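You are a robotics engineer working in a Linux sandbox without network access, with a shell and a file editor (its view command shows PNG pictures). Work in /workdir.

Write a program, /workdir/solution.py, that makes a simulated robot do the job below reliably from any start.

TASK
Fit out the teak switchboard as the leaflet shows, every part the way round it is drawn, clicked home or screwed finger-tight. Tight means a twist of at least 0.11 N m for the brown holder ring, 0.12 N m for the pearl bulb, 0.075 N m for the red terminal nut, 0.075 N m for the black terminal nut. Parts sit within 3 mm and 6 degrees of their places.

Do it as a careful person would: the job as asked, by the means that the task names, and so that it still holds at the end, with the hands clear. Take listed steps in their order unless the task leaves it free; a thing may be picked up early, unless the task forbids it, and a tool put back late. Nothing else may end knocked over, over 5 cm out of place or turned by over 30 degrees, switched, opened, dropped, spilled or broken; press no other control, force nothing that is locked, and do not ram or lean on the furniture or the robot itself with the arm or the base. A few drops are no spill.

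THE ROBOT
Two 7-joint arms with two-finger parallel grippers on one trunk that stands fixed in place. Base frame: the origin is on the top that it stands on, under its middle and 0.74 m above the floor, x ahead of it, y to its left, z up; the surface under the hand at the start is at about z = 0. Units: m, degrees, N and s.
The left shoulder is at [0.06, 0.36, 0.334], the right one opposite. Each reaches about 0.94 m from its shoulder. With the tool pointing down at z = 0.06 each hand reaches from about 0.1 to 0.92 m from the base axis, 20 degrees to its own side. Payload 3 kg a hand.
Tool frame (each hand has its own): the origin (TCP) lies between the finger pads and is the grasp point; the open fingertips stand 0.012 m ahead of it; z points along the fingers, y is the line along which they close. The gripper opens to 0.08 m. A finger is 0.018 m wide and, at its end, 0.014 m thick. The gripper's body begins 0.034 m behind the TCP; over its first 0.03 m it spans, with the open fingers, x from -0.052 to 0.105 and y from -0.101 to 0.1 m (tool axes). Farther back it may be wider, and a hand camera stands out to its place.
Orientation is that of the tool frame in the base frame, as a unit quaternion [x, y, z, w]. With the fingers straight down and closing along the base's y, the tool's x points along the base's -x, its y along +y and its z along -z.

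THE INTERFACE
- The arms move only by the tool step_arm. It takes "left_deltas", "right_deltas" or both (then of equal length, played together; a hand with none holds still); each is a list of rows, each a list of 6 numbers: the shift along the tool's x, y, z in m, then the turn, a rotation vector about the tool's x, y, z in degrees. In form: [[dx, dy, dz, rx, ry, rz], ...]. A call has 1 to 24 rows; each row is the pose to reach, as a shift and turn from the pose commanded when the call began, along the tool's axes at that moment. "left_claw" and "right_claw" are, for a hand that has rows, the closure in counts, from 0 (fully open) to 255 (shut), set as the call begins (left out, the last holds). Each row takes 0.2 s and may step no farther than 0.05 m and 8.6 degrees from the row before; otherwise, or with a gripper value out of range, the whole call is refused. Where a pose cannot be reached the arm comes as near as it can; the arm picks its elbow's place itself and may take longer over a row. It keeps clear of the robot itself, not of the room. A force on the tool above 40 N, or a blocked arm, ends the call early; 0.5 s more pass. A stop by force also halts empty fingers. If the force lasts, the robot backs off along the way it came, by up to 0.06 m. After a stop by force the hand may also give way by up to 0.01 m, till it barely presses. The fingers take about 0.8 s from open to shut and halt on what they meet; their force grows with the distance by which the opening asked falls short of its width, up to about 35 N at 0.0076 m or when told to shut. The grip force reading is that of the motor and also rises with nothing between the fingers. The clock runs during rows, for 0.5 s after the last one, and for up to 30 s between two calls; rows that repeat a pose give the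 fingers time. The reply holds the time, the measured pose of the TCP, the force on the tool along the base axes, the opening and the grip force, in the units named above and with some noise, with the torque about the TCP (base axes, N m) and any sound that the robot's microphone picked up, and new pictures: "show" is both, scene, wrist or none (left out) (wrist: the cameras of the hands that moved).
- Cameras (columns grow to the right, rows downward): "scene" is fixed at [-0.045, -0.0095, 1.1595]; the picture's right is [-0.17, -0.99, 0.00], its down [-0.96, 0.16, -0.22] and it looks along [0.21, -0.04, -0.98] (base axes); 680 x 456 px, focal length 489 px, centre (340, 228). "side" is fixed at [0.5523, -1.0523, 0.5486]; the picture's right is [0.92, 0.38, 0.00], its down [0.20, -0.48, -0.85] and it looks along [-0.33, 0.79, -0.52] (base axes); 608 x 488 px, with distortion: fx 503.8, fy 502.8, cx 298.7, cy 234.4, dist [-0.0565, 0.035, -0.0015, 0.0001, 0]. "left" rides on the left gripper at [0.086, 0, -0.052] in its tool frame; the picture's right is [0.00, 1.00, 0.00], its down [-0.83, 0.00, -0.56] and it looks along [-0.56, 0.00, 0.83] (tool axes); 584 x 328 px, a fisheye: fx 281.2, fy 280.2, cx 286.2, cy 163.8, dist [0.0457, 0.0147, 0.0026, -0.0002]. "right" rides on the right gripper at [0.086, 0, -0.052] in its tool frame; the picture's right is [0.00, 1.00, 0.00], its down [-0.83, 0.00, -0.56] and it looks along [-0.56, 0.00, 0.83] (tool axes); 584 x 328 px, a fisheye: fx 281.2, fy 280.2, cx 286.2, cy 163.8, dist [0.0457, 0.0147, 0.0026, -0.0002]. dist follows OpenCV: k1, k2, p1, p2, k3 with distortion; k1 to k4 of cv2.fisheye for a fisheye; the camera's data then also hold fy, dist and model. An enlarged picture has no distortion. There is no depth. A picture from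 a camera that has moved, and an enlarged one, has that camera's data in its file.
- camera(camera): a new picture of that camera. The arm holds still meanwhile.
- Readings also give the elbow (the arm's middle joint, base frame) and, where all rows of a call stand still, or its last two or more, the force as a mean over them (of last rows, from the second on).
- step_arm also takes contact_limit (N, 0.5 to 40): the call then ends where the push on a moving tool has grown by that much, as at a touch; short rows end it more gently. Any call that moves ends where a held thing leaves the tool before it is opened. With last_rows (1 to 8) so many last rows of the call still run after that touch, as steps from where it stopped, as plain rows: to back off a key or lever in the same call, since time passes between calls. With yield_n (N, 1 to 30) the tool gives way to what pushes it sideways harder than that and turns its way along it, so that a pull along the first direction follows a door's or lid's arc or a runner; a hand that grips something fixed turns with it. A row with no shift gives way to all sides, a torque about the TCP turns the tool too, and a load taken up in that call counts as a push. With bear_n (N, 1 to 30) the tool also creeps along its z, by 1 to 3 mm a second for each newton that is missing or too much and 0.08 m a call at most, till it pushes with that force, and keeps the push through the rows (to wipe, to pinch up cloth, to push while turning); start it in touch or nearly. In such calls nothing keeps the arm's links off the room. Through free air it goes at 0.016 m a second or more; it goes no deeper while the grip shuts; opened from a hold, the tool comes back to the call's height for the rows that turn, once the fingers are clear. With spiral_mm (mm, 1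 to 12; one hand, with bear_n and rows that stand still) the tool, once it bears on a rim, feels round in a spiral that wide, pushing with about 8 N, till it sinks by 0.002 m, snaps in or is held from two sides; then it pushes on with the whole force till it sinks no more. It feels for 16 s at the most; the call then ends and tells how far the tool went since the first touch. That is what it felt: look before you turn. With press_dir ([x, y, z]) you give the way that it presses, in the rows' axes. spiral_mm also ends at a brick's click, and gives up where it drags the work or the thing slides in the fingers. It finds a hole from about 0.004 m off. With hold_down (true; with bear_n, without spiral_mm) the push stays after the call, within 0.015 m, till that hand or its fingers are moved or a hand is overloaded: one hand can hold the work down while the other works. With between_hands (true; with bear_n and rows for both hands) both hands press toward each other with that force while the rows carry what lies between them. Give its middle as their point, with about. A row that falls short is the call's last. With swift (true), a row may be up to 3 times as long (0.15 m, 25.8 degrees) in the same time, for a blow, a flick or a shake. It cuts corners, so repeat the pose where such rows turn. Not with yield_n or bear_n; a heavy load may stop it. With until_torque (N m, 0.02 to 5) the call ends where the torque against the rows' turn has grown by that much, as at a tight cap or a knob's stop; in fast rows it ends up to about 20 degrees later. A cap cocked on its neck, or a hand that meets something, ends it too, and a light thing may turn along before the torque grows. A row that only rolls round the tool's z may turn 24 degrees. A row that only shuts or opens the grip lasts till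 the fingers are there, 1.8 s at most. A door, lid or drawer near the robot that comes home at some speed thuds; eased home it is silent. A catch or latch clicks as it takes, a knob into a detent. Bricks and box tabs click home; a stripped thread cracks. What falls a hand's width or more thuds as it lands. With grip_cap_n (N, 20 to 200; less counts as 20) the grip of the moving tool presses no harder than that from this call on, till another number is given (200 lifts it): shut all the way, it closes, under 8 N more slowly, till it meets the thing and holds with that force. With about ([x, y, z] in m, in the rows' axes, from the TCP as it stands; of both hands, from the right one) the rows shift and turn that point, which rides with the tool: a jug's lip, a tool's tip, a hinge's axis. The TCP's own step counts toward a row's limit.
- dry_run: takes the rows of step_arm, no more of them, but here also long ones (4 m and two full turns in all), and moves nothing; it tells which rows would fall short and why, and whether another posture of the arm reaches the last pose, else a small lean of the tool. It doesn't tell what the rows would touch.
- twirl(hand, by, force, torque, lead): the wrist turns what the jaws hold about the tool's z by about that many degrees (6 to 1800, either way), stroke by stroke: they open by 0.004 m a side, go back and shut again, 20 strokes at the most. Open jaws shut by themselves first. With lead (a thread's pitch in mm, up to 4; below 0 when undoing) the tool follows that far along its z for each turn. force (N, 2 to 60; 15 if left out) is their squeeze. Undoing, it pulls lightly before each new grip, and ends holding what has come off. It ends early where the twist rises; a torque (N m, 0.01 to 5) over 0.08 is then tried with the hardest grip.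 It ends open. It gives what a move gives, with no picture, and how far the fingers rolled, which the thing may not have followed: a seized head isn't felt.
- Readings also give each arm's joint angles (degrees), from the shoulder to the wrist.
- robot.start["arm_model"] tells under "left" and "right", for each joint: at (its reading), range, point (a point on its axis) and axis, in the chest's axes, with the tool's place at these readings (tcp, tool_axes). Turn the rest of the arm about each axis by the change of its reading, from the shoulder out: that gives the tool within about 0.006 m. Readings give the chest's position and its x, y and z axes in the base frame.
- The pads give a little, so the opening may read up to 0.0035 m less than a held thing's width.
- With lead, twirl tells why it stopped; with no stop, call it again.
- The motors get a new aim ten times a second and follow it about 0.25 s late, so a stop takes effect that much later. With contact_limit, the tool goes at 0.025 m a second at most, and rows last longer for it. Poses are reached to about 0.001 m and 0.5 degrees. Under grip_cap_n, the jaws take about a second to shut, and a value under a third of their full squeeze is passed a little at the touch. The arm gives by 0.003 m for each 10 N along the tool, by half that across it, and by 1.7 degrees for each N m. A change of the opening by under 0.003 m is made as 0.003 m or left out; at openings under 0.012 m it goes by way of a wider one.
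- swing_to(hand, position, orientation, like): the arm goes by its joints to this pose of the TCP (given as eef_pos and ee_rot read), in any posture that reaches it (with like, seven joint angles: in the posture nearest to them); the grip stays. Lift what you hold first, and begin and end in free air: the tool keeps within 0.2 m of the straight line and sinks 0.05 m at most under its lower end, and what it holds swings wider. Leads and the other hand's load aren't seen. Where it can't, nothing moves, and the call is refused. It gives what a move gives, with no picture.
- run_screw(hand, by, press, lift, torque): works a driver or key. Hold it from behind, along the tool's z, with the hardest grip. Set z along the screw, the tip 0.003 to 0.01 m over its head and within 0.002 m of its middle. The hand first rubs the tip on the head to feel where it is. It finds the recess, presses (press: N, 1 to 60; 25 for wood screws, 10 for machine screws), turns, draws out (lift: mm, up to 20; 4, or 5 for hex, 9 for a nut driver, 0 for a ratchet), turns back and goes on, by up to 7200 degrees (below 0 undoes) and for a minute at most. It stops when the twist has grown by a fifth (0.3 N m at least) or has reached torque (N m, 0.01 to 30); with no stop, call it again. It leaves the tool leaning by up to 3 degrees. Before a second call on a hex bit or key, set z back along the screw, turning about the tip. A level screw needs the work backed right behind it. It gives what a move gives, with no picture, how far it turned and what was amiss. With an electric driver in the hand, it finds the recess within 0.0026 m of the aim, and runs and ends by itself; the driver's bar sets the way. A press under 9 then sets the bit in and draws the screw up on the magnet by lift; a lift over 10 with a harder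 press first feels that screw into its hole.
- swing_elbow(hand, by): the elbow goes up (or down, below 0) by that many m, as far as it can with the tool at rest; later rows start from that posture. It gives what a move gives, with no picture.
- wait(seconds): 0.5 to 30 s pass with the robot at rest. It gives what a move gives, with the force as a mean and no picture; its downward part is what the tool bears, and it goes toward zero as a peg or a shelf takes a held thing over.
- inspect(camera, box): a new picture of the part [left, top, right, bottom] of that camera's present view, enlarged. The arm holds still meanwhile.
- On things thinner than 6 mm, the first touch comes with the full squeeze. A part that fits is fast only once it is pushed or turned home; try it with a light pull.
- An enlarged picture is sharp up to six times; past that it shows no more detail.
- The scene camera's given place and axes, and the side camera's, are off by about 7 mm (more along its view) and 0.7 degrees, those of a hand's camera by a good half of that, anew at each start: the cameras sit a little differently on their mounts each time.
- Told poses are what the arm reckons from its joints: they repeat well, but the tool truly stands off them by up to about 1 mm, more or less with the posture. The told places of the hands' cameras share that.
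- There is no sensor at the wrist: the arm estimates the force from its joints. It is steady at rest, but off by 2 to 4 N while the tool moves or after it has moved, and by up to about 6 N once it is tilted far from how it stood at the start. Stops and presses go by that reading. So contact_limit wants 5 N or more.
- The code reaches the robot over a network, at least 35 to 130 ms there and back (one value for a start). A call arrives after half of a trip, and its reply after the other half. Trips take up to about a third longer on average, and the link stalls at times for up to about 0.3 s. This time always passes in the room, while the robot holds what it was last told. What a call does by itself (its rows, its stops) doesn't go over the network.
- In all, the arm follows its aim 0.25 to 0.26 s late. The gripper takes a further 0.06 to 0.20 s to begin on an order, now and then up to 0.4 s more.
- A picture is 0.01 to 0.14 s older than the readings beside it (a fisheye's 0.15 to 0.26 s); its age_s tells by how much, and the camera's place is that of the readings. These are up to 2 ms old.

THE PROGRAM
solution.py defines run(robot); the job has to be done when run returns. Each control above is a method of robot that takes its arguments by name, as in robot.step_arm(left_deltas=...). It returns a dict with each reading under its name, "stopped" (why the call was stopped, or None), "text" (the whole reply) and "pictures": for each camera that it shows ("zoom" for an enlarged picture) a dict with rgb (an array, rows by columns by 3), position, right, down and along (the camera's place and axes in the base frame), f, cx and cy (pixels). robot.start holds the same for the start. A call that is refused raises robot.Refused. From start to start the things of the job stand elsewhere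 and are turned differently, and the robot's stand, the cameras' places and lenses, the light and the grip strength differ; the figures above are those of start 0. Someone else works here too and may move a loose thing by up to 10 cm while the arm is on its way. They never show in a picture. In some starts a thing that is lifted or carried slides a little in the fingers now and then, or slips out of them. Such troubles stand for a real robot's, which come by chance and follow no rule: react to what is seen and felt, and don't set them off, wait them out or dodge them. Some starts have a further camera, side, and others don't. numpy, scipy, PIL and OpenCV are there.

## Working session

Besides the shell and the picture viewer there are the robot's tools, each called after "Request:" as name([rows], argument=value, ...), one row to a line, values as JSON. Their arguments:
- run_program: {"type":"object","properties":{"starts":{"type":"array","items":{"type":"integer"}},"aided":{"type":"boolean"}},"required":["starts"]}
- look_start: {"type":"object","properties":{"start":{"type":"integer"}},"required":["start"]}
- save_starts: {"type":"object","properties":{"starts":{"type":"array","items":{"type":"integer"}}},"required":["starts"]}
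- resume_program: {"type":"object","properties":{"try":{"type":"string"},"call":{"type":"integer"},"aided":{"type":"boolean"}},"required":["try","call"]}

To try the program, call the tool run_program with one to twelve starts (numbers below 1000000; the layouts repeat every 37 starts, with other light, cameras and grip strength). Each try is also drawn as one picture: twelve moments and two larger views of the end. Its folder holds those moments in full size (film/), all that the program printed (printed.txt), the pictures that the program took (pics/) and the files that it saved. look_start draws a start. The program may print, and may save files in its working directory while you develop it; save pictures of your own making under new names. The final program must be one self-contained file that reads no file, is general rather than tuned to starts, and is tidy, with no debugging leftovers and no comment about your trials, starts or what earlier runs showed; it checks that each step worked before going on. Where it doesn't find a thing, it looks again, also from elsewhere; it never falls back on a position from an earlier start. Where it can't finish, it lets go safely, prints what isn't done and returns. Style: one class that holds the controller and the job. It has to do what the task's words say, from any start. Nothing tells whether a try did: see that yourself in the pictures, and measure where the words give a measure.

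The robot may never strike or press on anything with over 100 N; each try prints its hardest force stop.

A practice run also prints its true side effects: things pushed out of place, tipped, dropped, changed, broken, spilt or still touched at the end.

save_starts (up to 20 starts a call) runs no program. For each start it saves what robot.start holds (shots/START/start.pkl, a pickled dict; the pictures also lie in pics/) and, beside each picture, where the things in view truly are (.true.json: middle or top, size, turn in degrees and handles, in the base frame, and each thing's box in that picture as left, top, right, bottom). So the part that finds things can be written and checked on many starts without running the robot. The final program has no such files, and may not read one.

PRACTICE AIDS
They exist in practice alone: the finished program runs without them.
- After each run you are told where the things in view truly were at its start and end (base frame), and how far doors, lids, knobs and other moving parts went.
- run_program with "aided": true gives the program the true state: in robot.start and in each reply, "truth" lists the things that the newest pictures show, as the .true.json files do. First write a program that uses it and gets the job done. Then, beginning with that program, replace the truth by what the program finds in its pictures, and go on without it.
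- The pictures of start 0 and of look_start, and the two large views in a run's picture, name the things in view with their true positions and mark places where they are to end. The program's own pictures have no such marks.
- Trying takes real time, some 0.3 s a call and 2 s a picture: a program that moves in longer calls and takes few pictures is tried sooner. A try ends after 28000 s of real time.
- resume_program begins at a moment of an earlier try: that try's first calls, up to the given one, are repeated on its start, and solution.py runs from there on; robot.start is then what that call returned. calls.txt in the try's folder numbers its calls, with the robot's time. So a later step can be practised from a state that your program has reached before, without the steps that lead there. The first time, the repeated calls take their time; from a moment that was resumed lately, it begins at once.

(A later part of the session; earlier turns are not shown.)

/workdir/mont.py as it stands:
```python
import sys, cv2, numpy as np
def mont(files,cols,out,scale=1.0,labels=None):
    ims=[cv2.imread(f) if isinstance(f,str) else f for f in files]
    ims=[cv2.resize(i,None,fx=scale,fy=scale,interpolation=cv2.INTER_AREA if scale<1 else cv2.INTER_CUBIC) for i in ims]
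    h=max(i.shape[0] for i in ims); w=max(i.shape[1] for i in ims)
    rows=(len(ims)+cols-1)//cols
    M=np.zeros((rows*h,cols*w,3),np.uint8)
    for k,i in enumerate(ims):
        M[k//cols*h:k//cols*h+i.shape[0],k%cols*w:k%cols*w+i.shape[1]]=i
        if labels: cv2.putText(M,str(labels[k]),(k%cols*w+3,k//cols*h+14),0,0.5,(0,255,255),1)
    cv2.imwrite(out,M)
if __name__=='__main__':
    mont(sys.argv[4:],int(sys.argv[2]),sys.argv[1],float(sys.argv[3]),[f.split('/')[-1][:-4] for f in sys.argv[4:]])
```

```bash
cd /workdir; cat dev/rep.py dev/z.py dev/part.py; cat dev/harness.py; cat dev/edit.py
```

```text
import glob,json,re,sys,os,pickle
for f in sorted(glob.glob('/workdir/src/*.py')): exec(open(f).read())
sys.path.insert(0,'/workdir'); sys.path.insert(0,'/workdir/dev')
from mont import mont
from z import zooms
np.set_printoptions(suppress=True,linewidth=200,precision=2)
def raw(run,p):
    f=zooms(run)[p-1]; d=json.load(open(f[:-3]+'json')); d['rgb']=cv2.imread(f)[...,::-1]; return make_view(d)
def cal(run):
    c=f'/workdir/runs/{run}/cal.pkl'
    if os.path.exists(c): return pickle.load(open(c,'rb'))
    V=[raw(run,p) for p in range(1,21)]; first='left' if V[5].told[1,3]>0 else 'right'; second=({'left','right'}-{first}).pop()
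    H=[first]*6+[second]*6+['left']*4+['right']*4
    B,_=find_board(V[:12]); E={}
    for h in HANDS: E[h]=calibrate([v for v,k in zip(V,H) if k==h and glimpse(v,B[:3,3])[1]],B)
    pickle.dump((H,E),open(c,'wb')); return H,E
def view(run,p,hand=None):
    H,E=cal(run); v=raw(run,p); v.pose=v.told@E[hand or H[p-1]][1]; return v
def draw(v,form,pose,col=(0,255,0),im=None):
    im=np.ascontiguousarray(v.rgb[...,::-1]) if im is None else im
    for x,y in outline(v,form,inverse(v.pose)@pose,1.2*MM)[1]: cv2.circle(im,(int(x*8),int(y*8)),8,col,-1,cv2.LINE_AA,3)
    return im
def stream(f):
    out=[]
    with open(f,'rb') as g:
        while 1:
            try: out.append(pickle.load(g))
            except EOFError: return out
class Stub:
    Refused=ZeroDivisionError
    start=pickle.load(open('/workdir/shots/0/start.pkl','rb'))
def restore(run,p=None):
    """a Fitter as it stood at picture p, and a function giving any picture's view"""
    L={l['p']:l for l in stream(f'/workdir/runs/{run}/looks.pkl')}; S=stream(f'/workdir/runs/{run}/states.pkl')
    F=Fitter(Stub); st=[s for s in S if p is None or s['pics']<=p][-1:] or S[:1]; vars(F).update(st[0])
    if p: F.things=L[p]['things']; F.parts=F.things[:17]; F.round_rest=F.things[17]; F.load=L[p]['load']
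    def V(p):
        l=L[p]; v=raw(run,p); v.eye=F.eyes[l['hand']]; v.pose=v.told@v.eye.error; v.fingers=[(fingers(l['opening']),l['tool'])]; v.l=l; return v
    return F,V
def ready(run,p):
    F,V=restore(run,p); F.draw_map(F.fixtures[-1][1]); return F,V
"""z.py OUT COLS SCALE RUN_start:p,p,... : montage of the p-th enlarged pictures"""
import sys,glob; sys.path.insert(0,'/workdir')
from mont import mont
import cv2
def zooms(run): return sorted(glob.glob(f'/workdir/runs/{run}/pics/*zoom.png'),key=lambda f:int(f.split('/')[-1].split('_')[0]))
if __name__=='__main__':
    fs=[];ls=[]
    for a in sys.argv[4:]:
        r,ps=a.split(':'); r=r.replace('_','_start'); Z=zooms(r)
        for p in ps.split(','):
            im=cv2.imread(Z[int(p)-1]); s=float(sys.argv[3])/max(im.shape); fs.append(cv2.resize(im,None,fx=s,fy=s,interpolation=cv2.INTER_AREA)); ls.append(f'{r} p{p}')
    mont(fs,int(sys.argv[2]),'/workdir/v/'+sys.argv[1]+'.png',1.0,ls)
"""part.py RUN_start from to [width]: condensed log between call numbers"""
import sys,re
r=sys.argv[1].replace('_','_start'); a,b=int(sys.argv[2]),int(sys.argv[3]); w=int((sys.argv+[150])[4]); n=0; out=[]; shorts=0
for l in open(f'/workdir/runs/{r}/log.txt'):
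    m=re.match(r'\[(\d+) p(\d+) \d+s\]',l); n=int(m[1]) if m else n
    if not a<=n<=b: continue
    l=re.sub(r'\s+',' ',l[m.end():] if m else l).strip()
    if l.startswith('SHORT dry'):
        shorts+=1
        if shorts>1: continue
        l='dry:'+re.search(r'\(row \d+: (the arm )?(.*?);',l+'(row 1: ?;')[2]
    else: shorts=0
    if l.startswith('rest'): l='r'+'/'.join(l.split()[-2:])
    if re.match(r"board|Traceback|File|try|~|raise|LookupE|SHORT step",l) or 'as much as was asked' in l: continue
    l=re.sub(r' \[[-\d ]+\]$','',l).replace('measured err','m').replace('Setback: the','!!')[:w]
    if re.match('PICK|hunt',l): out.append(f'\n{m[1]}/p{m[2]} '+l.split(' cpu')[0])
    else: out.append(' | '+l)
print(''.join(out))
import os, sys, time, traceback, pickle, resource
np.set_printoptions(suppress=True, linewidth=200)
LIMIT = 3900
TRUE = {'red switch module':'red switch','white switch module':'white switch','green switch module':'green switch','speed regulator':'regulator','black regulator knob':'knob','three-pin outlet module':'outlet','yellow plug-in tester':'tester','porcelain fuse carrier':'fuse carrier','brown holder ring':'holder ring','pearl bulb':'bulb','red terminal nut':'red nut','black terminal nut':'black nut','grey test capacitor':'grey capacitor'}
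def mm(v): return np.round(np.asarray(v) * 1e3, 1)
def spy(name, tell):
    plain = globals()[name]
    def spied(*a, **k):
        r = plain(*a, **k); tell(r, *a); return r
    globals()[name] = spied
spy('fit_held', lambda r, v, f, t, h, w: print('   held', mm((r[0] @ inverse(h))[:3, 3]), rotation_vector(r[0] @ inverse(h))[1].round(1), round(r[1], 2)))
spy('read_ink', lambda r, v, f, p: print('   ink', round(heading(inverse(p) @ r[0])), round(r[1], 2)))
spy('calibrate', lambda r, *a: print('   cal', mm(r[0][:3, 3]), heading(r[0]).round(2), mm(r[1][:3, 3]), round(r[2], 2)))
spy('fit_pose', lambda r, v, f, p, *a: print('   board', mm((r[0] - p)[:2, 3]), round(r[1], 2)) if len(v) == 1 else 0)
spy('fit_resting', lambda r, v, f, p, re=(0,), lo=0: print('   rest', mm((r[0] - p)[:2, 3]), round(lean(r[0])), round(r[1], 2)) if re[-1] == 1 else 0)
class Logged(Fitter):
    def __init__(self, robot):
        super().__init__(robot); self.t0 = time.time(); self.truth = []; self.n = 0; self.pics = 0
    def say(self, *a): print(f"[{self.n} p{self.pics} {self.readings['time_s']:.0f}s]", *a)
    def call(self, control, **k):
        if time.time() - self.t0 > LIMIT or self.readings['time_s'] > 2600: raise SystemError('watchdog')
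        self.n += 1; self.pics += control == 'inspect'; r = super().call(control, **k)
        if r.get('truth'): self.truth = r['truth']
        heard = [l for l in r['text'].split('\n') if 'heard' in l]
        if r['stopped'] or heard or control == 'twirl' or 'bear_n' in k:
            self.say('  ', control, 'bear' * ('bear_n' in k), (r['stopped'] or '').split('hand): ')[-1][:130].split('; the comm')[0], heard, r.get('fingers rolled', ''), mm(self.tool[:3, 3]), mm(self.opening))
        if 'short' in r['text'] and 'every row is in reach' not in r['text']:
            self.say('  SHORT', control, len(k[self.hand + '_deltas']), self.hand, np.int32(mm(self.tool[:3, 3])), np.int32(self.readings[self.hand + '_joint angles']), ' '.join(l for l in r['text'].split('\n') if 'short' in l or control == 'dry_run')[:700])
        return r
    def look(self, *a):
        v = super().look(*a)
        with open('looks.pkl', 'ab') as f: pickle.dump(dict(p=self.pics, n=self.n, hand=self.hand, tool=self.tool, opening=self.opening, eye=v.eye, load=self.load, things=self.things, truth=self.truth, board=self.board), f)
        return v
    def advance(self, part):
        with open('states.pkl', 'ab') as f: pickle.dump({k: v for k, v in vars(self).items() if k not in ('robot', 'readings', 'relief', 't0')}, f)
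        return super().advance(part)
    def error(self, thing, pose=None):
        p = carry(thing.pose if pose is None else pose, SHAPES[thing.kind].middle)
        T = [t for t in self.truth if TRUE.get(t['name'], t['name']) == thing.kind]
        if not T: return ''
        t = min(T, key=lambda t: np.linalg.norm(t['centre'] - p))
        return f"err {mm(p - t['centre'])} yaw {wrap(heading(thing.pose if pose is None else pose) - t['yaw'], SHAPES[thing.kind].period or 1):.0f} tilt {t['tilt']}"
    def hunt(self, views, lost, zeal):
        t = time.process_time(); r = super().hunt(views, lost, zeal)
        if lost: self.say('hunt', f'{time.process_time() - t:.0f}s', *(f"{a.kind}:" + (f"{b.merit:.2f}@{np.int32(mm(middle_of(b)))}/{lean(b.pose):.0f}" if b else 'NONE') for a, b in zip(lost, r)))
        return r
    def measure(self, thing, *a):
        super().measure(thing, *a); self.say('  measured', self.error(thing))
    def pick(self, thing, way, searches):
        self.say('PICK', thing.kind, way.hand, 'fit' if way.goal is not None else 'move', round(way.cost, 1), 'cpu', round(time.process_time()))
        super().pick(thing, way, searches); self.say('  took', self.hand, mm(self.opening), 'lean', round(180 - lean(self.tool)), np.int32(self.readings[self.hand + '_joint angles']))
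    def see_load(self, wary):
        r = super().see_load(wary); self.say('  load', self.error(self.load.thing, self.tool @ inverse(self.load.grasp))); return r
    def let_go(self, pose, gap):
        self.say('  let go', mm(pose[:3, 3]), 'off', mm((self.tool @ inverse(self.load.grasp) - pose)[:3, 3]), np.int32(self.readings[self.hand + '_joint angles'])); super().let_go(pose, gap)
def run(robot):
    out = sys.stdout; sys.stdout = open('log.txt', 'w', buffering=1); F = Logged(robot)
    try: F.run()
    except SystemError: print("WATCHDOG")
    except Exception: traceback.print_exc(file=sys.stdout)
    finally:
        print('real', round(time.time() - F.t0), 'cpu', round(time.process_time()), 'MB', resource.getrusage(0).ru_maxrss // 1024); sys.stdout = out
        print('left', [p.kind for p in F.parts if not p.fitted])
def sub(f,a,b):
    f='/workdir/src/'+f if '/' not in f else f
    s=open(f).read(); assert s.count(a)==1,(f,a,s.count(a)); open(f,'w').write(s.replace(a,b))
def cut(f,a,b,new):
    f='/workdir/src/'+f if '/' not in f else f
    s=open(f).read(); i=s.index(a); j=s.index(b,i) if b else len(s); open(f,'w').write(s[:i]+new+s[j:])
```

```bash
cd /workdir; grep -n "red nut" runs/024_start380/log.txt | cut -c1-200 | head -40; python dev/caps.py 024
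```

```text
3:[95 p20 137s] hunt 17s red switch:0.79@[492 167  17]/0 white switch:0.68@[215 -84  17]/0 green switch:0.77@[318 117  17]/0 regulator:0.84@[ 133 -177   21]/0 outlet:0.79@[ 221 -552   16]/0 fuse carri
178:[361 p73 586s] PICK red nut right move 3.3 cpu 40
188:[380 p78 619s] PICK red nut right fit 0.4 cpu 42
195:Setback: the red nut slipped out of the fingers.
196:[452 p97 706s] hunt 1s red nut:0.94@[ 389 -349    7]/180
197:[452 p97 706s] PICK red nut right move 11.7 cpu 49
207:[481 p102 772s] PICK red nut left move 11.3 cpu 59
237:[511 p107 833s] PICK red nut left fit 0.4 cpu 61
260:Setback: the red nut does not find its thread.
265:[547 p115 927s] PICK red nut right fit 1.1 cpu 64
277:[587 p120 1009s] PICK red nut left move 4.8 cpu 70
278:[590 p121 1013s] hunt 0s red nut:0.80@[533 337   7]/0 blue capacitor:NONE
308:Setback: the red nut slipped out of the fingers.
309:[660 p139 1097s] hunt 3s red nut:NONE blue capacitor:0.89@[ 470 -206   28]/0
310:[721 p155 1173s] hunt 2s red nut:NONE
311:[782 p171 1256s] hunt 2s red nut:NONE
312:Stopped: the red nut is nowhere to be seen.
313:Not fitted: red nut, black nut, grey capacitor, blue capacitor, tester, knob, holder ring, bulb.
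024_start380 none
024_start381 124 1545 yaw 0.7 0.17
024_start383 221 1336 yaw 1.8 0.11
024_start384 136 1146 yaw -1.1 0.09
024_start386 107 2591 yaw -2.1 0.18
024_start387 208 1158 yaw 0.6 0.11
024_start389 107 1114 yaw -0.2 0.08
024_start390 181 1583 yaw -0.0 0.17
024_start391 205 1218 yaw 0.9 0.12
024_start392 none
024_start394 120 1572 yaw 1.1 0.16
024_start395 111 1116 yaw -1.7 0.09
```

```bash
cd /workdir; cat src/c_edges.py src/d_parts.py
```

```text
# ---------------------------------------------------------------- fitting shapes to edges

COARSE = 4                              # pixels to a cell of a depth picture
FAR = 2.0                               # the depth of what is not there


def picture_pose(picture):
    """The pose of a camera as the robot tells it."""
    u, _, vt = np.linalg.svd(np.column_stack([picture["right"], picture["down"], picture["along"]]))
    pose = shift(*picture["position"])
    pose[:3, :3] = u @ vt
    return pose


def make_view(picture):
    """A picture without distortion, ready for measuring in."""
    rgb = cv2.GaussianBlur(np.asarray(picture["rgb"], np.uint8), (0, 0), 0.8)
    told = picture_pose(picture)
    return Record(rgb=rgb, f=picture["f"], centre=np.array([picture["cx"], picture["cy"]]) - 0.5,
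                  size=np.array(rgb.shape[1::-1]), told=told, pose=told, depth=None)


def project(view, points):
    """Pixels of points that are given in the camera's frame."""
    return points[..., :2] / np.maximum(points[..., 2:], 1e-3) * view.f + view.centre


def rays_of(view, pixels):
    """The rays through some pixels, in the camera's frame and of unit depth."""
    return np.concatenate([(pixels - view.centre) / view.f, np.ones_like(pixels[..., :1])], -1)


def sample(image, pixels):
    pixels = np.asarray(pixels, np.float32)
    return cv2.remap(image, pixels[..., 0], pixels[..., 1], cv2.INTER_LINEAR, borderMode=cv2.BORDER_REPLICATE) / 1.0


def depth_of(view, scenery):
    """A coarse picture of the depth at which the nearest of some placed bodies lies."""
    depth = np.full(view.size[::-1] // COARSE + 1, FAR, np.float32)
    rays = FAR * rays_of(view, COARSE * (np.indices(depth.shape)[::-1].transpose(1, 2, 0) + 0.5))
    for solids, pose in scenery:
        seen = inverse(view.pose) @ pose
        for body in solids:
            cells = np.clip(project(view, carry(seen, body.corners)) / COARSE, 0, depth.shape[::-1]).astype(int)
            window = np.s_[cells[:, 1].min():cells[:, 1].max() + 1, cells[:, 0].min():cells[:, 0].max() + 1]
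            enter, leave = pierce(inverse(seen)[:3, 3], rays[window] @ seen[:3, :3], body)
            depth[window] = np.minimum(depth[window], FAR * np.where(enter < leave, enter, 1))
    return cv2.erode(depth, np.ones((3, 3)))


def in_sight(view, ahead):
    """Which points of the camera's frame lie in the picture and before the known scenery."""
    pixels = project(view, ahead)
    shown = (pixels > 3).all(1) & (pixels < view.size - 4).all(1) & (ahead[:, 2] > 0.02)
    if view.depth is not None:
        columns, rows = (pixels[shown] / COARSE).astype(int).T
        shown[shown] = ahead[shown, 2] < 1.02 * view.depth[rows, columns]
    return shown


def hidden(points, eye, body):
    """Which points a convex body hides from the eye, all in the body's frame."""
    rays = eye - points
    along = np.clip(((body.middle - points) * rays).sum(1) / (rays * rays).sum(1), 0, 1)
    near = np.linalg.norm(points + along[:, None] * rays - body.middle, axis=1) < body.radius
    if near.any():
        enter, leave = pierce(points[near], rays[near], body, -0.15 * MM)
        near[near] = enter < leave
    return near


def visible(view, form, seen, points):
    """Which points on a shape show when its pose in the camera's frame is `seen`."""
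    keep, eye = in_sight(view, carry(seen, points)), inverse(seen)[:3, 3]
    for body in form.solids:
        keep[keep] = ~hidden(points[keep], eye, body)
    return keep


def beads(corners, spacing):
    """Evenly spaced points on a closed polygon, and its direction at each."""
    sides = np.roll(corners, -1, 0) - corners
    lengths = np.linalg.norm(sides, axis=1)
    ends = np.cumsum(lengths)
    count = max(8, int(ends[-1] / spacing))
    way = (np.arange(count) + 0.5) * ends[-1] / count
    side = np.searchsorted(ends, way)
    direction = unit(sides[side])
    return corners[side] + direction * (way - ends[side] + lengths[side])[:, None], direction


def outline(view, form, seen, spacing):
    """Visible edge points of a shape whose pose in the camera's frame is `seen`.

    Returns the points in the shape's frame, their pixels and the edges' normals in the picture.
    """
    eye = inverse(seen)[:3, 3]
    loops = [spot.corners for spot in form.marks if unit(eye - spot.corners[0])[2] > 0.15]
    for body in form.solids:
        if body.colour:
            pixels = project(view, carry(seen, body.corners)).astype(np.float32)
            loops.append(body.corners[cv2.convexHull(pixels, returnPoints=False)[:, 0]])
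    if not loops:
        return np.zeros((0, 3)), np.zeros((0, 2)), np.zeros((0, 2))
    points, directions = map(np.vstack, zip(*(beads(loop, spacing) for loop in loops)))
    pixels, keep = project(view, carry(seen, points)), visible(view, form, seen, points)
    along = unit(project(view, carry(seen, points + 1e-4 * directions)) - pixels)
    return points[keep], pixels[keep], np.column_stack([along[keep, 1], -along[keep, 0]])


def find_edges(view, pixels, normals, reach):
    """The offset along each normal of the likeliest edge within reach, and its contrast."""
    steps = np.arange(-np.ceil(reach) - 2, np.ceil(reach) + 3)
    line = pixels[:, None] + steps[None, :, None] * normals[:, None]
    beside = normals[:, None, ::-1] * (1, -1)
    profile = sum(sample(view.rgb, line + side * beside) for side in (-2, 0, 2)) / 3
    slope = np.linalg.norm(profile[:, 2:] - profile[:, :-2], axis=2)
    contrast = slope / (profile[:, 1:-1].mean(2) + 40)
    peak = (slope[:, 1:-1] >= slope[:, :-2]) & (slope[:, 1:-1] > slope[:, 2:])
    merit = peak * np.sqrt(np.minimum(contrast[:, 1:-1], 0.6)) * np.exp(-0.5 * (steps[2:-2] / reach) ** 2)
    best = merit.argmax(1) + 1
    rows = np.arange(len(best))
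    before, top, after = (slope[rows, best + k] for k in (-1, 0, 1))
    fraction = np.clip(0.5 * (before - after) / np.minimum(before - 2 * top + after, -1e-6), -0.5, 0.5)
    return steps[best + 1] + fraction, contrast[rows, best] * (merit.max(1) > 0)


def fit_edges(views, form, place, spreads, reaches, spacing=1.2 * MM, start=None):
    """Adjust the numbers of `place` until the shape's edges lie on those of the pictures.

    place(numbers, view) is the shape's pose in that camera's frame; spreads say how far each
    number may plausibly be from zero. Returns the numbers and the share of edge points that fit.
    """
    spreads = np.asarray(spreads, float)
    numbers = np.zeros(len(spreads)) if start is None else np.array(start, float)
    support = 0.0
    for reach in reaches:
        matches = []
        for view in views:
            seen = place(numbers, view)
            points, pixels, normals = outline(view, form, seen, spacing)
            if len(points):
                span = max(2.0, reach * view.f / np.median(carry(seen, points)[:, 2]))
                offsets, contrast = find_edges(view, pixels, normals, span)
                matches.append(Record(view=view, points=points, normals=normals, contrast=contrast,
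                                      goals=pixels + offsets[:, None] * normals, span=np.full(len(points), span)))
        if sum(len(match.points) for match in matches) < 12:
            return numbers, 0.0

        def misfit(trial):
            return np.concatenate([
                ((project(m.view, carry(place(trial, m.view), m.points)) - m.goals) * m.normals).sum(1)
                for m in matches])

        contrast = np.concatenate([match.contrast for match in matches])
        span = np.concatenate([match.span for match in matches])
        errors = misfit(numbers)
        slopes = np.column_stack([(misfit(numbers + 1e-3 * step) - errors) / 1e-3 for step in np.diag(spreads)])
        change = np.zeros(len(spreads))
        for scale in (0.6, 0.4, 0.3, 0.25):
            weights = np.clip(contrast / 0.15, 0, 1) ** 2 / (1 + ((errors + slopes @ change) / (scale * span)) ** 2) ** 2
            weighted = slopes.T * (weights / (scale * span) ** 2)
            change = -np.linalg.solve(weighted @ slopes + np.eye(len(spreads)), weighted @ errors + numbers / spreads)
        numbers = numbers + change * spreads
        support = np.mean((np.abs(errors + slopes @ change) < 0.5 * span) * np.clip((contrast - 0.03) / 0.05, 0, 1))
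    return numbers, support


# ---------------------------------------------------------------- finding the parts

# Ranges of hue, saturation and brightness (the table's is 1), and how softly they end.
TINTS = {
    "red": ((-10, 8), (0.35, 1), (0.4, 9)),
    "orange": ((15, 27), (0.6, 1), (0.8, 9)),
    "yellow": ((38, 54), (0.5, 1), (0.5, 9)),
    "green": ((115, 160), (0.22, 1), (0.4, 9)),
    "blue": ((200, 235), (0.3, 1), (0.3, 9)),
    "brown": ((6, 22), (0.22, 0.65), (0, 1.1)),
    "wood": ((24, 36), (0.35, 0.8), (0.3, 9)),
    "white": ((-99, 399), (0, 0.16), (1.25, 9)),
    "black": ((-99, 399), (0, 0.18), (0, 0.6)),
    "grey": ((-99, 399), (0, 0.4), (0, 9)),
}
TINT_SOFTNESS = (5, 0.1, 0.25)
BEARINGS = 8                            # edges are sorted into so many directions
LIKELY = 0.45                           # the least merit of a part that counts as found


def study(view, table, cast):
    """Add to a view its maps of edges by direction and, at half size, of tints.

    table tells which cells of the depth picture show the table; cast is the camera's grey.
    """
    rgb = view.rgb / np.float32(cast)
    cells = cv2.resize(rgb.mean(2), table.shape[::-1], interpolation=cv2.INTER_AREA)
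    cells[~table] = np.median(cells[table] if table.any() else cells)
    light = cv2.resize(cv2.medianBlur(np.clip(cells, 8, 255).astype(np.uint8), 61), tuple(view.size // 2))
    hsv = cv2.cvtColor(cv2.resize(rgb, tuple(view.size // 2), interpolation=cv2.INTER_AREA) / light[..., None], cv2.COLOR_RGB2HSV)
    hsv[..., 0] = (hsv[..., 0] + 60) % 360 - 60
    view.tints = {}
    for colour, ranges in TINTS.items():
        low, high = np.float32(ranges).T
        inside = cv2.split(np.minimum(hsv - low, high - hsv) / np.float32(TINT_SOFTNESS))
        view.tints[colour] = np.uint8(255 * np.clip(1 + np.minimum.reduce(inside), 0, 1))
    across, down = (cv2.Sobel(rgb, -1, *order, scale=0.25) / (rgb.mean(2, keepdims=True) + 40) for order in ((1, 0), (0, 1)))
    even, odd = (across ** 2 - down ** 2).sum(2), 2 * (across * down).sum(2)
    edges = []
    for angle in np.arange(BEARINGS) * 2 * np.pi / BEARINGS:
        sharp = np.sqrt(np.maximum(2 * (even * np.cos(angle) + odd * np.sin(angle)) - np.hypot(even, odd), 0))
        edges.append(cv2.GaussianBlur(np.uint8(255 * np.clip(sharp / 0.07 - 0.5, 0, 1)), (0, 0), 0.8))
    view.edges = np.dstack(edges)


def share_shown(view, form, pose):
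    return in_sight(view, carry(inverse(view.pose) @ pose, form.spots)).mean()


def likeness(view, form, pose, shifts):
    """How well a view's edges and tints suit a part at each shift from a pose, and what share of it the view shows."""
    seen = inverse(view.pose) @ pose
    share = share_shown(view, form, pose)
    spots = project(view, carry(seen, form.spots[visible(view, form, seen, form.spots)])) if share > 0.2 else []
    if len(spots) < 5:
        return np.zeros((2, len(shifts))), 0.0
    _, pixels, normals = outline(view, form, seen, 2.5 * MM)
    bearings = np.rint(np.arctan2(normals[:, 1], normals[:, 0]) / np.pi * BEARINGS).astype(int) % BEARINGS
    middle = carry(pose, form.middle)
    moves = glimpse(view, middle + shifts[:, None])[0] - glimpse(view, middle)[0]

    def index(places, scale):
        return np.rint(places / scale).astype(int) @ (1, view.size[0] // scale)

    edges = view.edges.take(BEARINGS * (index(pixels, 1) + index(moves, 1)) + bearings, mode="clip")
    tints = view.tints[form.colour].take(index(spots - 0.5, 2) + index(moves, 2), mode="clip")
    return np.array([edges.sum(1) / (255 * len(pixels) + 1), tints.mean(1) / (255 * form.cover)]), share


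def best_nearby(views, form, pose, reach, step=1 * MM):
    """The merit of a part within reach of a pose by all the views together, and the pose that has it."""
    count = int(reach / step + 0.5)
    shifts = step * np.mgrid[-count:count + 1, -count:count + 1, 0:1].reshape(3, -1).T
    total, weight = np.zeros((2, len(shifts))), 1e-9
    for view in views:
        scores, share = likeness(view, form, pose, shifts)
        total, weight = total + share ** 2 * scores, weight + share ** 2
    merits = total[0] / max(weight, 0.5) * np.minimum(total[1] / weight, 1)
    return merits.max(), shift(*shifts[merits.argmax()]) @ pose


def ground_point(view, pixel, height):
    """Where the ray through a pixel comes down to a height."""
    ray = view.pose[:3, :3] @ rays_of(view, np.asarray(pixel, float))
    return view.pose[:3, 3] + ray * (height - view.pose[2, 3]) / min(ray[2], -0.05)


def leads(view, form, unexplained):
    """Pixels at which a patch of a part's colour has edges about it."""
    scale = view.f / view.pose[2, 3] / 2
    busy = cv2.resize(view.edges.max(2), tuple(view.size // 2), interpolation=cv2.INTER_AREA) * unexplained / 255
    tinted = view.tints[form.colour] * unexplained / 255
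    busy, tinted = (cv2.GaussianBlur(image, (0, 0), 0.35 * form.radius * scale) for image in (busy, tinted))
    strength = tinted * np.sqrt(busy)
    size = 2 * int(0.6 * form.radius * scale) + 1
    peaks = np.argwhere((strength == cv2.dilate(strength, np.ones((size, size)))) & (tinted > 0.06) & (busy > 0.08))
    return [2 * peak[::-1] + 0.5 for peak in sorted(peaks, key=lambda peak: -strength[tuple(peak)])[:8]]


def spins(form, pose):
    """The turn about the vertical after which a part shows the same outline again (0: any turn)."""
    return form.alike if abs(pose[2, 2]) > 0.999 else 360


def guess_poses(view, form, pixel, stances):
    """The likeliest poses of a part whose colour shows at a pixel, best first, with their merits."""
    guesses = []
    for stance in stances:
        for angle in range(0, spins(form, stance) or 1, 10 if form.radius > 0.025 else 20):
            pose = turn(z=angle) @ stance
            middle = carry(pose, form.heart)
            pose = shift(*ground_point(view, pixel, middle[2]) - middle) @ pose
            guesses.append(best_nearby([view], form, pose, 0.55 * form.radius, 1.6 * MM))
    return sorted(guesses, key=lambda guess: -guess[0])


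def fit_resting(views, form, pose, reaches=(3, 2, 1.2), loose=0.0):
    """Like fit_pose, for a part that can only slide and spin; `loose` lets it rise and lean as well."""
    middle = carry(pose, form.middle)

    def moved(numbers):
        return shift(*numbers[:3] * MM) @ about(middle, turn(*numbers[3:])) @ pose

    spin = 8 if spins(form, pose) else 0
    numbers, support = fit_edges(views, form, lambda numbers, view: inverse(view.pose) @ moved(numbers),
                                 np.maximum((5, 5, loose / 2, loose, loose, spin), 1e-3), np.array(reaches) * MM, 1.5 * MM)
    return moved(numbers), support


def sighting(views, form, pose, loose):
    """What the views make of a guess at a part."""
    views = [view for view in views if glimpse(view, carry(pose, form.middle))[1]]
    merit, pose = best_nearby(views, form, pose, 6 * MM)
    if merit > 0.25:
        fitted = fit_resting(views, form, pose, (6, 5, 4, 3, 2, 1.2) if loose else (2.5, 1.5), loose)[0]
        merit, pose = max((merit, pose), best_nearby(views, form, fitted, 1 * MM, 0.5 * MM), key=lambda fit: fit[0])
    shadowy = form.colour == "black"            # shadows pass for black things, so these have to fit better
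    return Record(pose=pose, loose=loose, merit=merit ** (1.7 if shadowy else 1))


def sightings(views, form, stances, loose):
    """All the places at which the views might show a part."""
    found, tried = [], []
    for view in views:
        for pixel in leads(view, form, view.unexplained):
            if sum(np.linalg.norm(ground_point(view, pixel, spot[2]) - spot) < 0.7 * form.radius for spot in tried) < 2:
                guesses = guess_poses(view, form, pixel, stances)[:1 + len(stances) // 2]
                tried += [carry(guesses[0][1], form.heart)] * (2 if guesses[0][0] > LIKELY + 0.1 else 1)
                found += [sighting(views, form, pose, loose) for merit, pose in guesses if merit > 0.3]
    return found


def guises(form, stage):
    """The looks and stances of a part to search for: standing (0), lying (1), leaning (2) or on the board (3)."""
    floor, body = shift(z=BOARD_HEIGHT * (stage == 3)), form.solids[0]
    shaded = amended(form, cover=0.3) if stage and form.colour == "white" else form
    yield shaded, floor @ (form.attitudes[:1], form.attitudes[1:], form.leanings, form.attitudes + form.leanings)[stage]
    if stage and body.colour == "slate":        # a module on its face shows little but its grey body
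        grey = amended(form, colour="grey", cover=1.0, spots=skin([body], 8 * MM), heart=body.middle)
        yield grey, floor @ ([form.attitudes[-1]] * (stage != 2) + [grounded(form, turn(x=150))] * (stage > 1))


def middle_of(thing):
    return carry(thing.pose, SHAPES[thing.kind].middle)


def share_out(found, kinds):
    """A likely sighting, or None, for each of the kinds, and no two at one place."""
    places = []
    for one in sorted(found, key=lambda one: -one.merit):
        if one.merit > LIKELY:
            same = [place for place in places if np.linalg.norm((middle_of(place[0]) - middle_of(one))[:2])
                    < 0.75 * max(SHAPES[thing.kind].radius for thing in (place[0], one))]
            if not same:
                places.append([])
            (same[0] if same else places[-1]).append(one)
    table = [[next((one for one in place if one.kind == kind), None) for place in places] for kind in kinds]
    merits = np.array([[one.merit if one else 0 for one in row] for row in table]).reshape(len(kinds), len(places))
    columns = dict(zip(*linear_sum_assignment(-merits ** 2)))
    return [table[row][columns[row]] if row in columns else None for row in range(len(kinds))]


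def lowest(thing):
    return carry(thing.pose, SHAPES[thing.kind].corners)[:, 2].min()


def turned_over(thing, change):
    """The pose in which a thing would rest where it is after a turn about its own axes."""
    form = SHAPES[thing.kind]
    pose = thing.pose @ about(form.heart, change)
    if thing.loose:
        return pose
    spun = [attitude @ turn(z=angle) for attitude in form.attitudes for angle in range(0, 360, form.alike or 360)]
    up = max((attitude[2, :3] for attitude in spun), key=lambda up: up @ pose[2, :3])
    axis = np.cross(up, pose[2, :3])
    righting = turn(*unit(axis) * np.degrees(np.arcsin(min(np.linalg.norm(axis), 1))))
    return grounded(form, pose @ about(form.heart, righting), lowest(thing))


def poses_at(thing):
    """Poses in all the attitudes that a thing might rest in where it is."""
    form = SHAPES[thing.kind]
    heart = carry(thing.pose, form.heart)
    poses = [turn(z=angle) @ attitude for attitude in form.attitudes for angle in range(0, spins(form, attitude) or 1, 20)]
    return [shift(*(heart - carry(pose, form.heart))[:2], lowest(thing)) @ pose for pose in poses]


def read_ink(view, form, pose):
    """The pose of a part spun till its ink lies where a view shows it, and how clearly that spin wins."""
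    angles = np.arange(0, form.period, min(form.alike, 90) or 1)
    spots = carry_each(np.array([turn(z=angle) for angle in angles]), form.ink)
    facing = unit(carry(inverse(pose), view.pose[:3, 3]) - form.ink[0])[2]
    if facing < 0.25 or not glimpse(view, carry(pose, spots))[1].all():
        return pose, 0.0
    image = np.maximum(view.rgb @ np.float32(form.ink_filter), 0)
    shades = np.array([sample(image, glimpse(view, carry(pose @ shift(*slip), spots))[0]).mean(1)
                       for slip in itertools.product(np.linspace(-0.4, 0.4, 5) * MM, repeat=2)])
    scores = (form.ink_gain * np.log((shades + 10) / (np.median(shades) + 10))).max(0)
    best = angles[scores.argmax()]
    offsets = wrap(angles - best, form.period)
    weights = np.maximum(scores - 0.5 * scores.max(), 0) * (np.abs(offsets) < 45) + 1e-9 * (offsets == 0)
    return pose @ turn(z=best + np.average(offsets, weights=weights)), scores.max() - scores[np.abs(offsets) > 45].max()


def fit_held(view, form, tool, held, wary):
    """The pose of a held part in the tool's frame; wary makes it readier to believe that the part has slid."""
    def moved(numbers):
        return shift(*numbers[:3] * MM) @ turn(y=numbers[3]) @ held

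    def place(numbers, view):
        return inverse(view.pose) @ tool @ moved(numbers)

    numbers, support = fit_edges([view], form, place, (1, 0.5, 0.3, 0.5), MM * np.array([2.5, 2, 1.2, 1]))
    if support < (0.8 if wary else 0.6):
        slid = max((fit_edges([view], form, place, (3, 0.5, 3, 5), MM * np.array([4, 3, 2, 1.2, 1]), start=(0, 0, sunk, swung))
                    for sunk in (-3, 1, 5, 9) for swung in range(-20, 21, 10)), key=lambda fit: fit[1])
        if slid[1] > support + 0.15:
            numbers, support = slid
    return moved(numbers), support
```

```bash
cd /workdir; sed -n 178,313p runs/024_start380/log.txt | cut -c1-210 | grep -v "^   rest" ; python dev/z.py a 6 290 024_380:97,98,99,100,103,104,105,106,107,108,109,110,111,112,113,114,116,117
```

```text
[361 p73 586s] PICK red nut right move 3.3 cpu 40
[365 p74 595s] hunt 0s tester:NONE
[366 p75 595s]   measured 
[368 p76 598s]   measured 
[371 p76 603s]   took right 15.0 lean 27 [ 12   9  -7 159  74  29  24]
   held [ 0.2  0.1 -0.2] 0.1 1.0
[376 p78 611s]   load 
[378 p78 616s]   let go [ 499.6 -550.1    0. ] off [ 0.6  0.4 -0. ] [  5  30 -26 136 -60  14 -47]
[380 p78 619s] PICK red nut right fit 0.4 cpu 42
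[384 p80 622s]   measured 
[386 p81 624s]   measured 
[389 p81 629s]   took right 14.3 lean 0 [-16  22  -5 140   5  18 -57]
[391 p81 634s]    step_arm  the held thing left the tool ['heard: thud']  [ 386.6 -182.3  150.1] 0.0
Setback: the red nut slipped out of the fingers.
[452 p97 706s] hunt 1s red nut:0.94@[ 389 -349    7]/180
[452 p97 706s] PICK red nut right move 11.7 cpu 49
[467 p99 744s]   measured 
[469 p100 749s]   measured 
[472 p100 754s]   took right 14.4 lean 45 [ -1  27  -1 131   9  66   4]
   held [ 0.1 -0.   0.2] -0.2 0.96
[477 p102 764s]   load 
[479 p102 769s]   let go [530.1 259.1  11.5] off [-0.3  0.6  2.1] [ 33  63  23  80   0  20 -49]
[481 p102 772s] PICK red nut left move 11.3 cpu 59
[495 p104 802s]   measured 
[499 p105 810s]   measured 
[502 p105 815s]   took left 14.1 lean 45 [  1  28  -5 131  68  52  26]
   held [ 1.3 -0.1  0. ] 0.3 0.62
[507 p107 825s]   load 
[509 p107 830s]   let go [530.1 264.6   2.5] off [0.1 0.  0.2] [   3   28    4  134   61   28 -140]
[511 p107 833s] PICK red nut left fit 0.4 cpu 61
[514 p108 835s] hunt 0s blue capacitor:NONE
[515 p109 835s]   measured 
[517 p110 838s]   measured 
[520 p110 843s]   took left 15.0 lean 0 [ 28  22 -13 139  16  19 -60]
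   held [-1.4 -0.1 -0.3] -0.1 0.66
[523 p111 848s]   load 
   board [-0.4 -0.1] 0.89
[525 p111 852s]    step_arm  the force on the tool changed by as much as was asked []  [ 384.2 -181.7   71.8] 15.0
[526 p111 869s]    step_arm bear  []  [ 384.6 -178.8   71.3] 15.0
   held [ 1.2  0.3 -2. ] -2.1 1.0
[529 p112 870s]   load 
   board [-0.  -0.2] 0.9
[531 p112 873s]    step_arm  the force on the tool changed by as much as was asked []  [ 387.  -182.8   71.7] 15.0
[532 p112 890s]    step_arm bear  []  [ 392.4 -180.4   70.8] 15.0
   held [ 1.9  0.1 -2. ] -2.6 1.0
[535 p113 892s]   load 
   board [-0.5 -0.1] 0.92
[537 p113 894s]    step_arm  the force on the tool changed by as much as was asked []  [ 386.1 -183.1   71.6] 15.0
[538 p113 912s]    step_arm bear  []  [ 387.8 -175.    70.6] 15.0
Setback: the red nut does not find its thread.
[542 p114 919s] hunt 0s blue capacitor:NONE
   held [ 1.5  0.1 -1.9] -2.4 1.0
[543 p115 919s]   load 
[545 p115 924s]   let go [530.1 259.8   0. ] off [ 0.1 -0.6  1.5] [ 24  28  -9 137  10  16 -54]
[547 p115 927s] PICK red nut right fit 1.1 cpu 64
[560 p116 954s] hunt 0s blue capacitor:NONE
[561 p117 954s]   measured 
[575 p118 987s]   measured 
[578 p118 992s]   took left 15.0 lean 45 [  3  25  -3 137  87  44  25]
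[582 p119 1002s] hunt 0s blue capacitor:NONE
   held [-0.4 -0.3 -0. ] -0.1 0.66
[583 p120 1002s]   load 
[585 p120 1006s]   let go [530.1 335.6  11.5] off [ 0.7 -0.6  1.9] [  -3   28    2  133   56   31 -143]
[587 p120 1009s] PICK red nut left move 4.8 cpu 70
[590 p121 1013s] hunt 0s red nut:0.80@[533 337   7]/0 blue capacitor:NONE
[591 p122 1013s]   measured 
[595 p123 1020s]   measured 
[595 p123 1020s]   measured 
[598 p123 1025s]   took left 13.7 lean 27 [   1   23   -4  134   50   38 -142]
[600 p123 1029s]    step_arm  the held thing left the tool ['heard: thud']  [500.2 388.  231.6] 0.0
Setback: the red nut slipped out of the fingers.
[660 p139 1097s] hunt 3s red nut:NONE blue capacitor:0.89@[ 470 -206   28]/0
[721 p155 1173s] hunt 2s red nut:NONE
[782 p171 1256s] hunt 2s red nut:NONE
Stopped: the red nut is nowhere to be seen.
Not fitted: red nut, black nut, grey capacitor, blue capacitor, tester, knob, holder ring, bulb.
```

View /workdir/v/a.png

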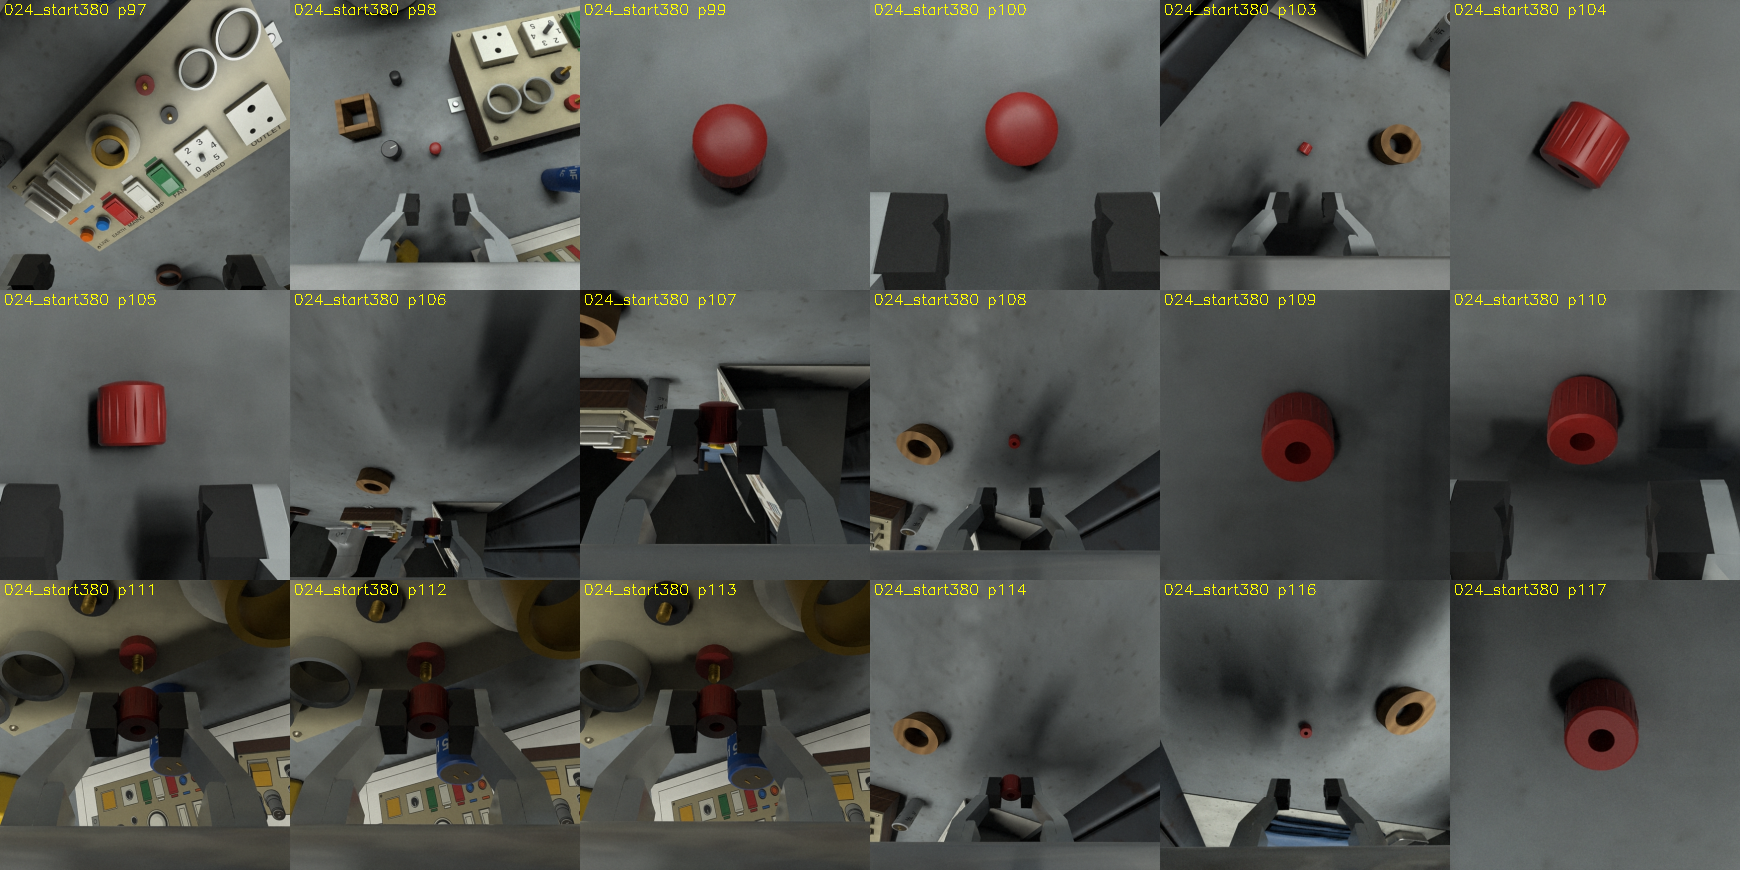

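View /workdir/v/caps.png

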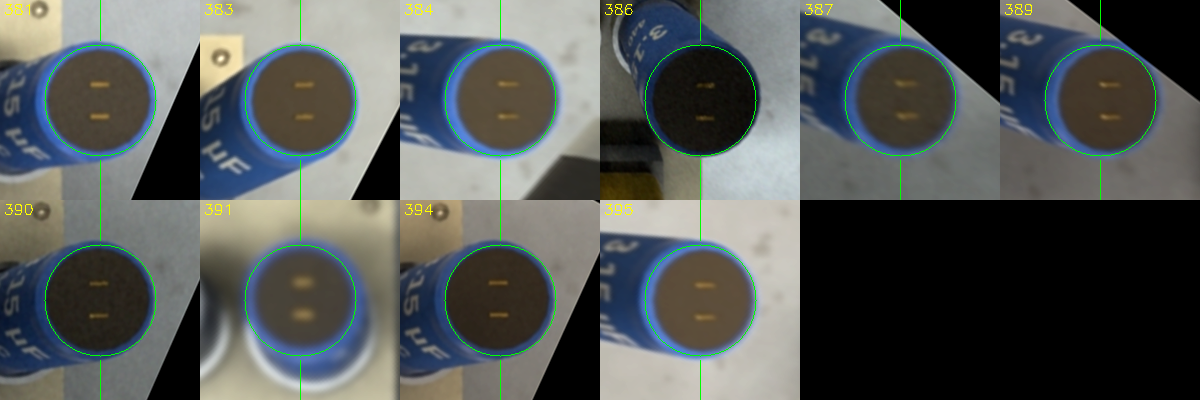

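```bash
cd /workdir; cat dev/t_exam.py; cat dev/t_hunt.py; for r in runs/0{19,21,23,24}_start*; do n=$(grep -c "PICK .* nut" $r/log.txt); [ $n -gt 3 ] && echo $r $(grep "PICK .* nut" $r/log.txt | awk '{print $2":"$5}' | tr '\n' ' '); done
```

```text
"""replay first close looks at tumbled parts"""
exec(open('/workdir/dev/rep.py').read()); import time
src=open('/workdir/dev/harness.py').read(); exec(src[src.index('TRUE ='):src.index('def mm')])
for run in sys.argv[1:]:
    run=run.replace('_','_start'); F,V=restore(run,30); kind=None; todo=[]
    for l in open(f'/workdir/runs/{run}/log.txt'):
        m=re.match(r'\[\d+ p(\d+) \d+s\] PICK (.*) (left|right) ',l)
        if m: todo.append((int(m[1])+2,m[2]))
    for p,kind in sorted(set(todo)):
        try: v=V(p)
        except KeyError: continue
        F.things=v.l['things']; F.load=None
        c=[t for t in F.things if t.kind==kind and t.pose is not None and not t.fitted and t.tumbled and glimpse(v,middle_of(t))[1]]
        if not c or v.l['load'] or v.f<700: continue
        t=c[0]; form=SHAPES[kind]; T=[u for u in v.l['truth'] if TRUE.get(u['name'],u['name'])==kind]
        v.depth=depth_of(v,F.fixtures+v.fingers+placed(F.others(t)))
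        if share_shown(v,form,t.pose)<.5: continue
        ch=[turn(y=f)@turn(z=s) for f in(0,180) for s in range(0,form.alike or 90,90)][1:]
        s0=max(fit_resting([v],form,P,(5,4,3,2,1.2,1),t.loose)[1] for P in [t.pose]+[turned_over(t,c) for c in ch])
        if s0>.75: continue
        l0=lean(t.pose); t0=time.process_time()
        try: F.measure(t,[v],ch); r=f'{lean(t.pose):.0f} s {fit_resting([v],form,t.pose,(1.2,1),t.loose)[1]:.2f}'
        except RuntimeError: r='LOST'
        u=min(T,key=lambda u:np.linalg.norm(u['centre']-middle_of(t))) if T else None
        print(run[9:],p,kind,f'{l0:.0f} s {s0:.2f} ->',r,'| true',u and (u['tilt'],np.int32((middle_of(t)-u['centre'])*1e3).tolist()),f'{time.process_time()-t0:.0f}s',flush=True)
"""replay the searches of runs"""
exec(open('/workdir/dev/rep.py').read()); import time
src=open('/workdir/dev/harness.py').read(); exec(src[src.index('TRUE ='):src.index('def mm')])
plain=share_out
def share_out(found,kinds):
    global FOUND; FOUND=found; return plain(found,kinds)
for run in sys.argv[1:]:
    only=run.split(':')[1:]; run=run.split(':')[0].replace('_','_start'); todo=[]; kind=None
    for l in open(f'/workdir/runs/{run}/log.txt'):
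        m=re.match(r'Setback: the (.*) slipped out',l)
        if m: kind=m[1]
        m=re.match(r'\[\d+ p(\d+) \d+s\] hunt',l)
        if m and kind: todo.append((int(m[1]),kind)); kind=None
    for p,kind in todo:
        if only and str(p) not in only: continue
        F,V=ready(run,p); views=[V(q) for q in range(p-15,p+1)]; views=[v for v in views if v.l['opening']>.07]; F.mirages=[]
        T={tuple(u['centre']):u for v in views for u in v.l['truth'] if TRUE.get(u['name'],u['name'])==kind}
        t=[t for t in F.things if t.kind==kind and t.pose is None][0]; t0=time.process_time()
        F.take_stock(views,True); mine=sorted((o for o in FOUND if o.kind==kind),key=lambda o:-o.merit)
        def off(o): return min([(round(1e3*np.linalg.norm(middle_of(o)-c)),u['tilt']) for c,u in T.items()] or [(0,-1)])
        good=[o for o in mine if off(o)[0]<15][:1]; bad=[o for o in mine if off(o)[0]>=30][:1]
        print(run[9:],p,kind,'LOST' if t.lost else 'ok' if off(t)[0]<15 else 'WRONG',*(f'{o.merit:.2f} {lean(o.pose):.0f}/{off(o)[1]}' for o in good),'| bad',*(f'{o.merit:.2f}@{np.int32(1e3*middle_of(o))}' for o in bad),f'{time.process_time()-t0:.0f}s',flush=True)
runs/019_start10 p69:red p166:red p170:black p170:black p170:black p170:black p170:black p175:black
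runs/019_start21 p172:red p191:red p210:red p215:red p233:red p237:black
runs/019_start23 p172:red p176:black p195:black p200:black p205:black p210:black
runs/019_start24 p151:red p170:red p175:red p180:red p185:red p190:red p195:red p200:red p205:red p210:red p215:black
runs/019_start25 p104:red p123:red p128:red p146:red p151:red p155:black
runs/019_start26 p162:red p166:black p185:black p225:black p230:black
runs/021_start52 p66:red p69:red p72:red p75:red p78:red p81:red p84:red p87:red p90:red p93:red p96:red p99:red p102:red p105:red p108:red p111:red
runs/021_start57 p66:red p85:red p90:red p94:red p214:red
runs/023_start385 p90:red p98:red p103:red p107:black
runs/024_start380 p73:red p78:red p97:red p102:red p107:red p115:red p120:red
runs/024_start391 p100:red p119:red p124:red p129:red p134:red p139:red p144:red p163:red p168:red p172:black
```

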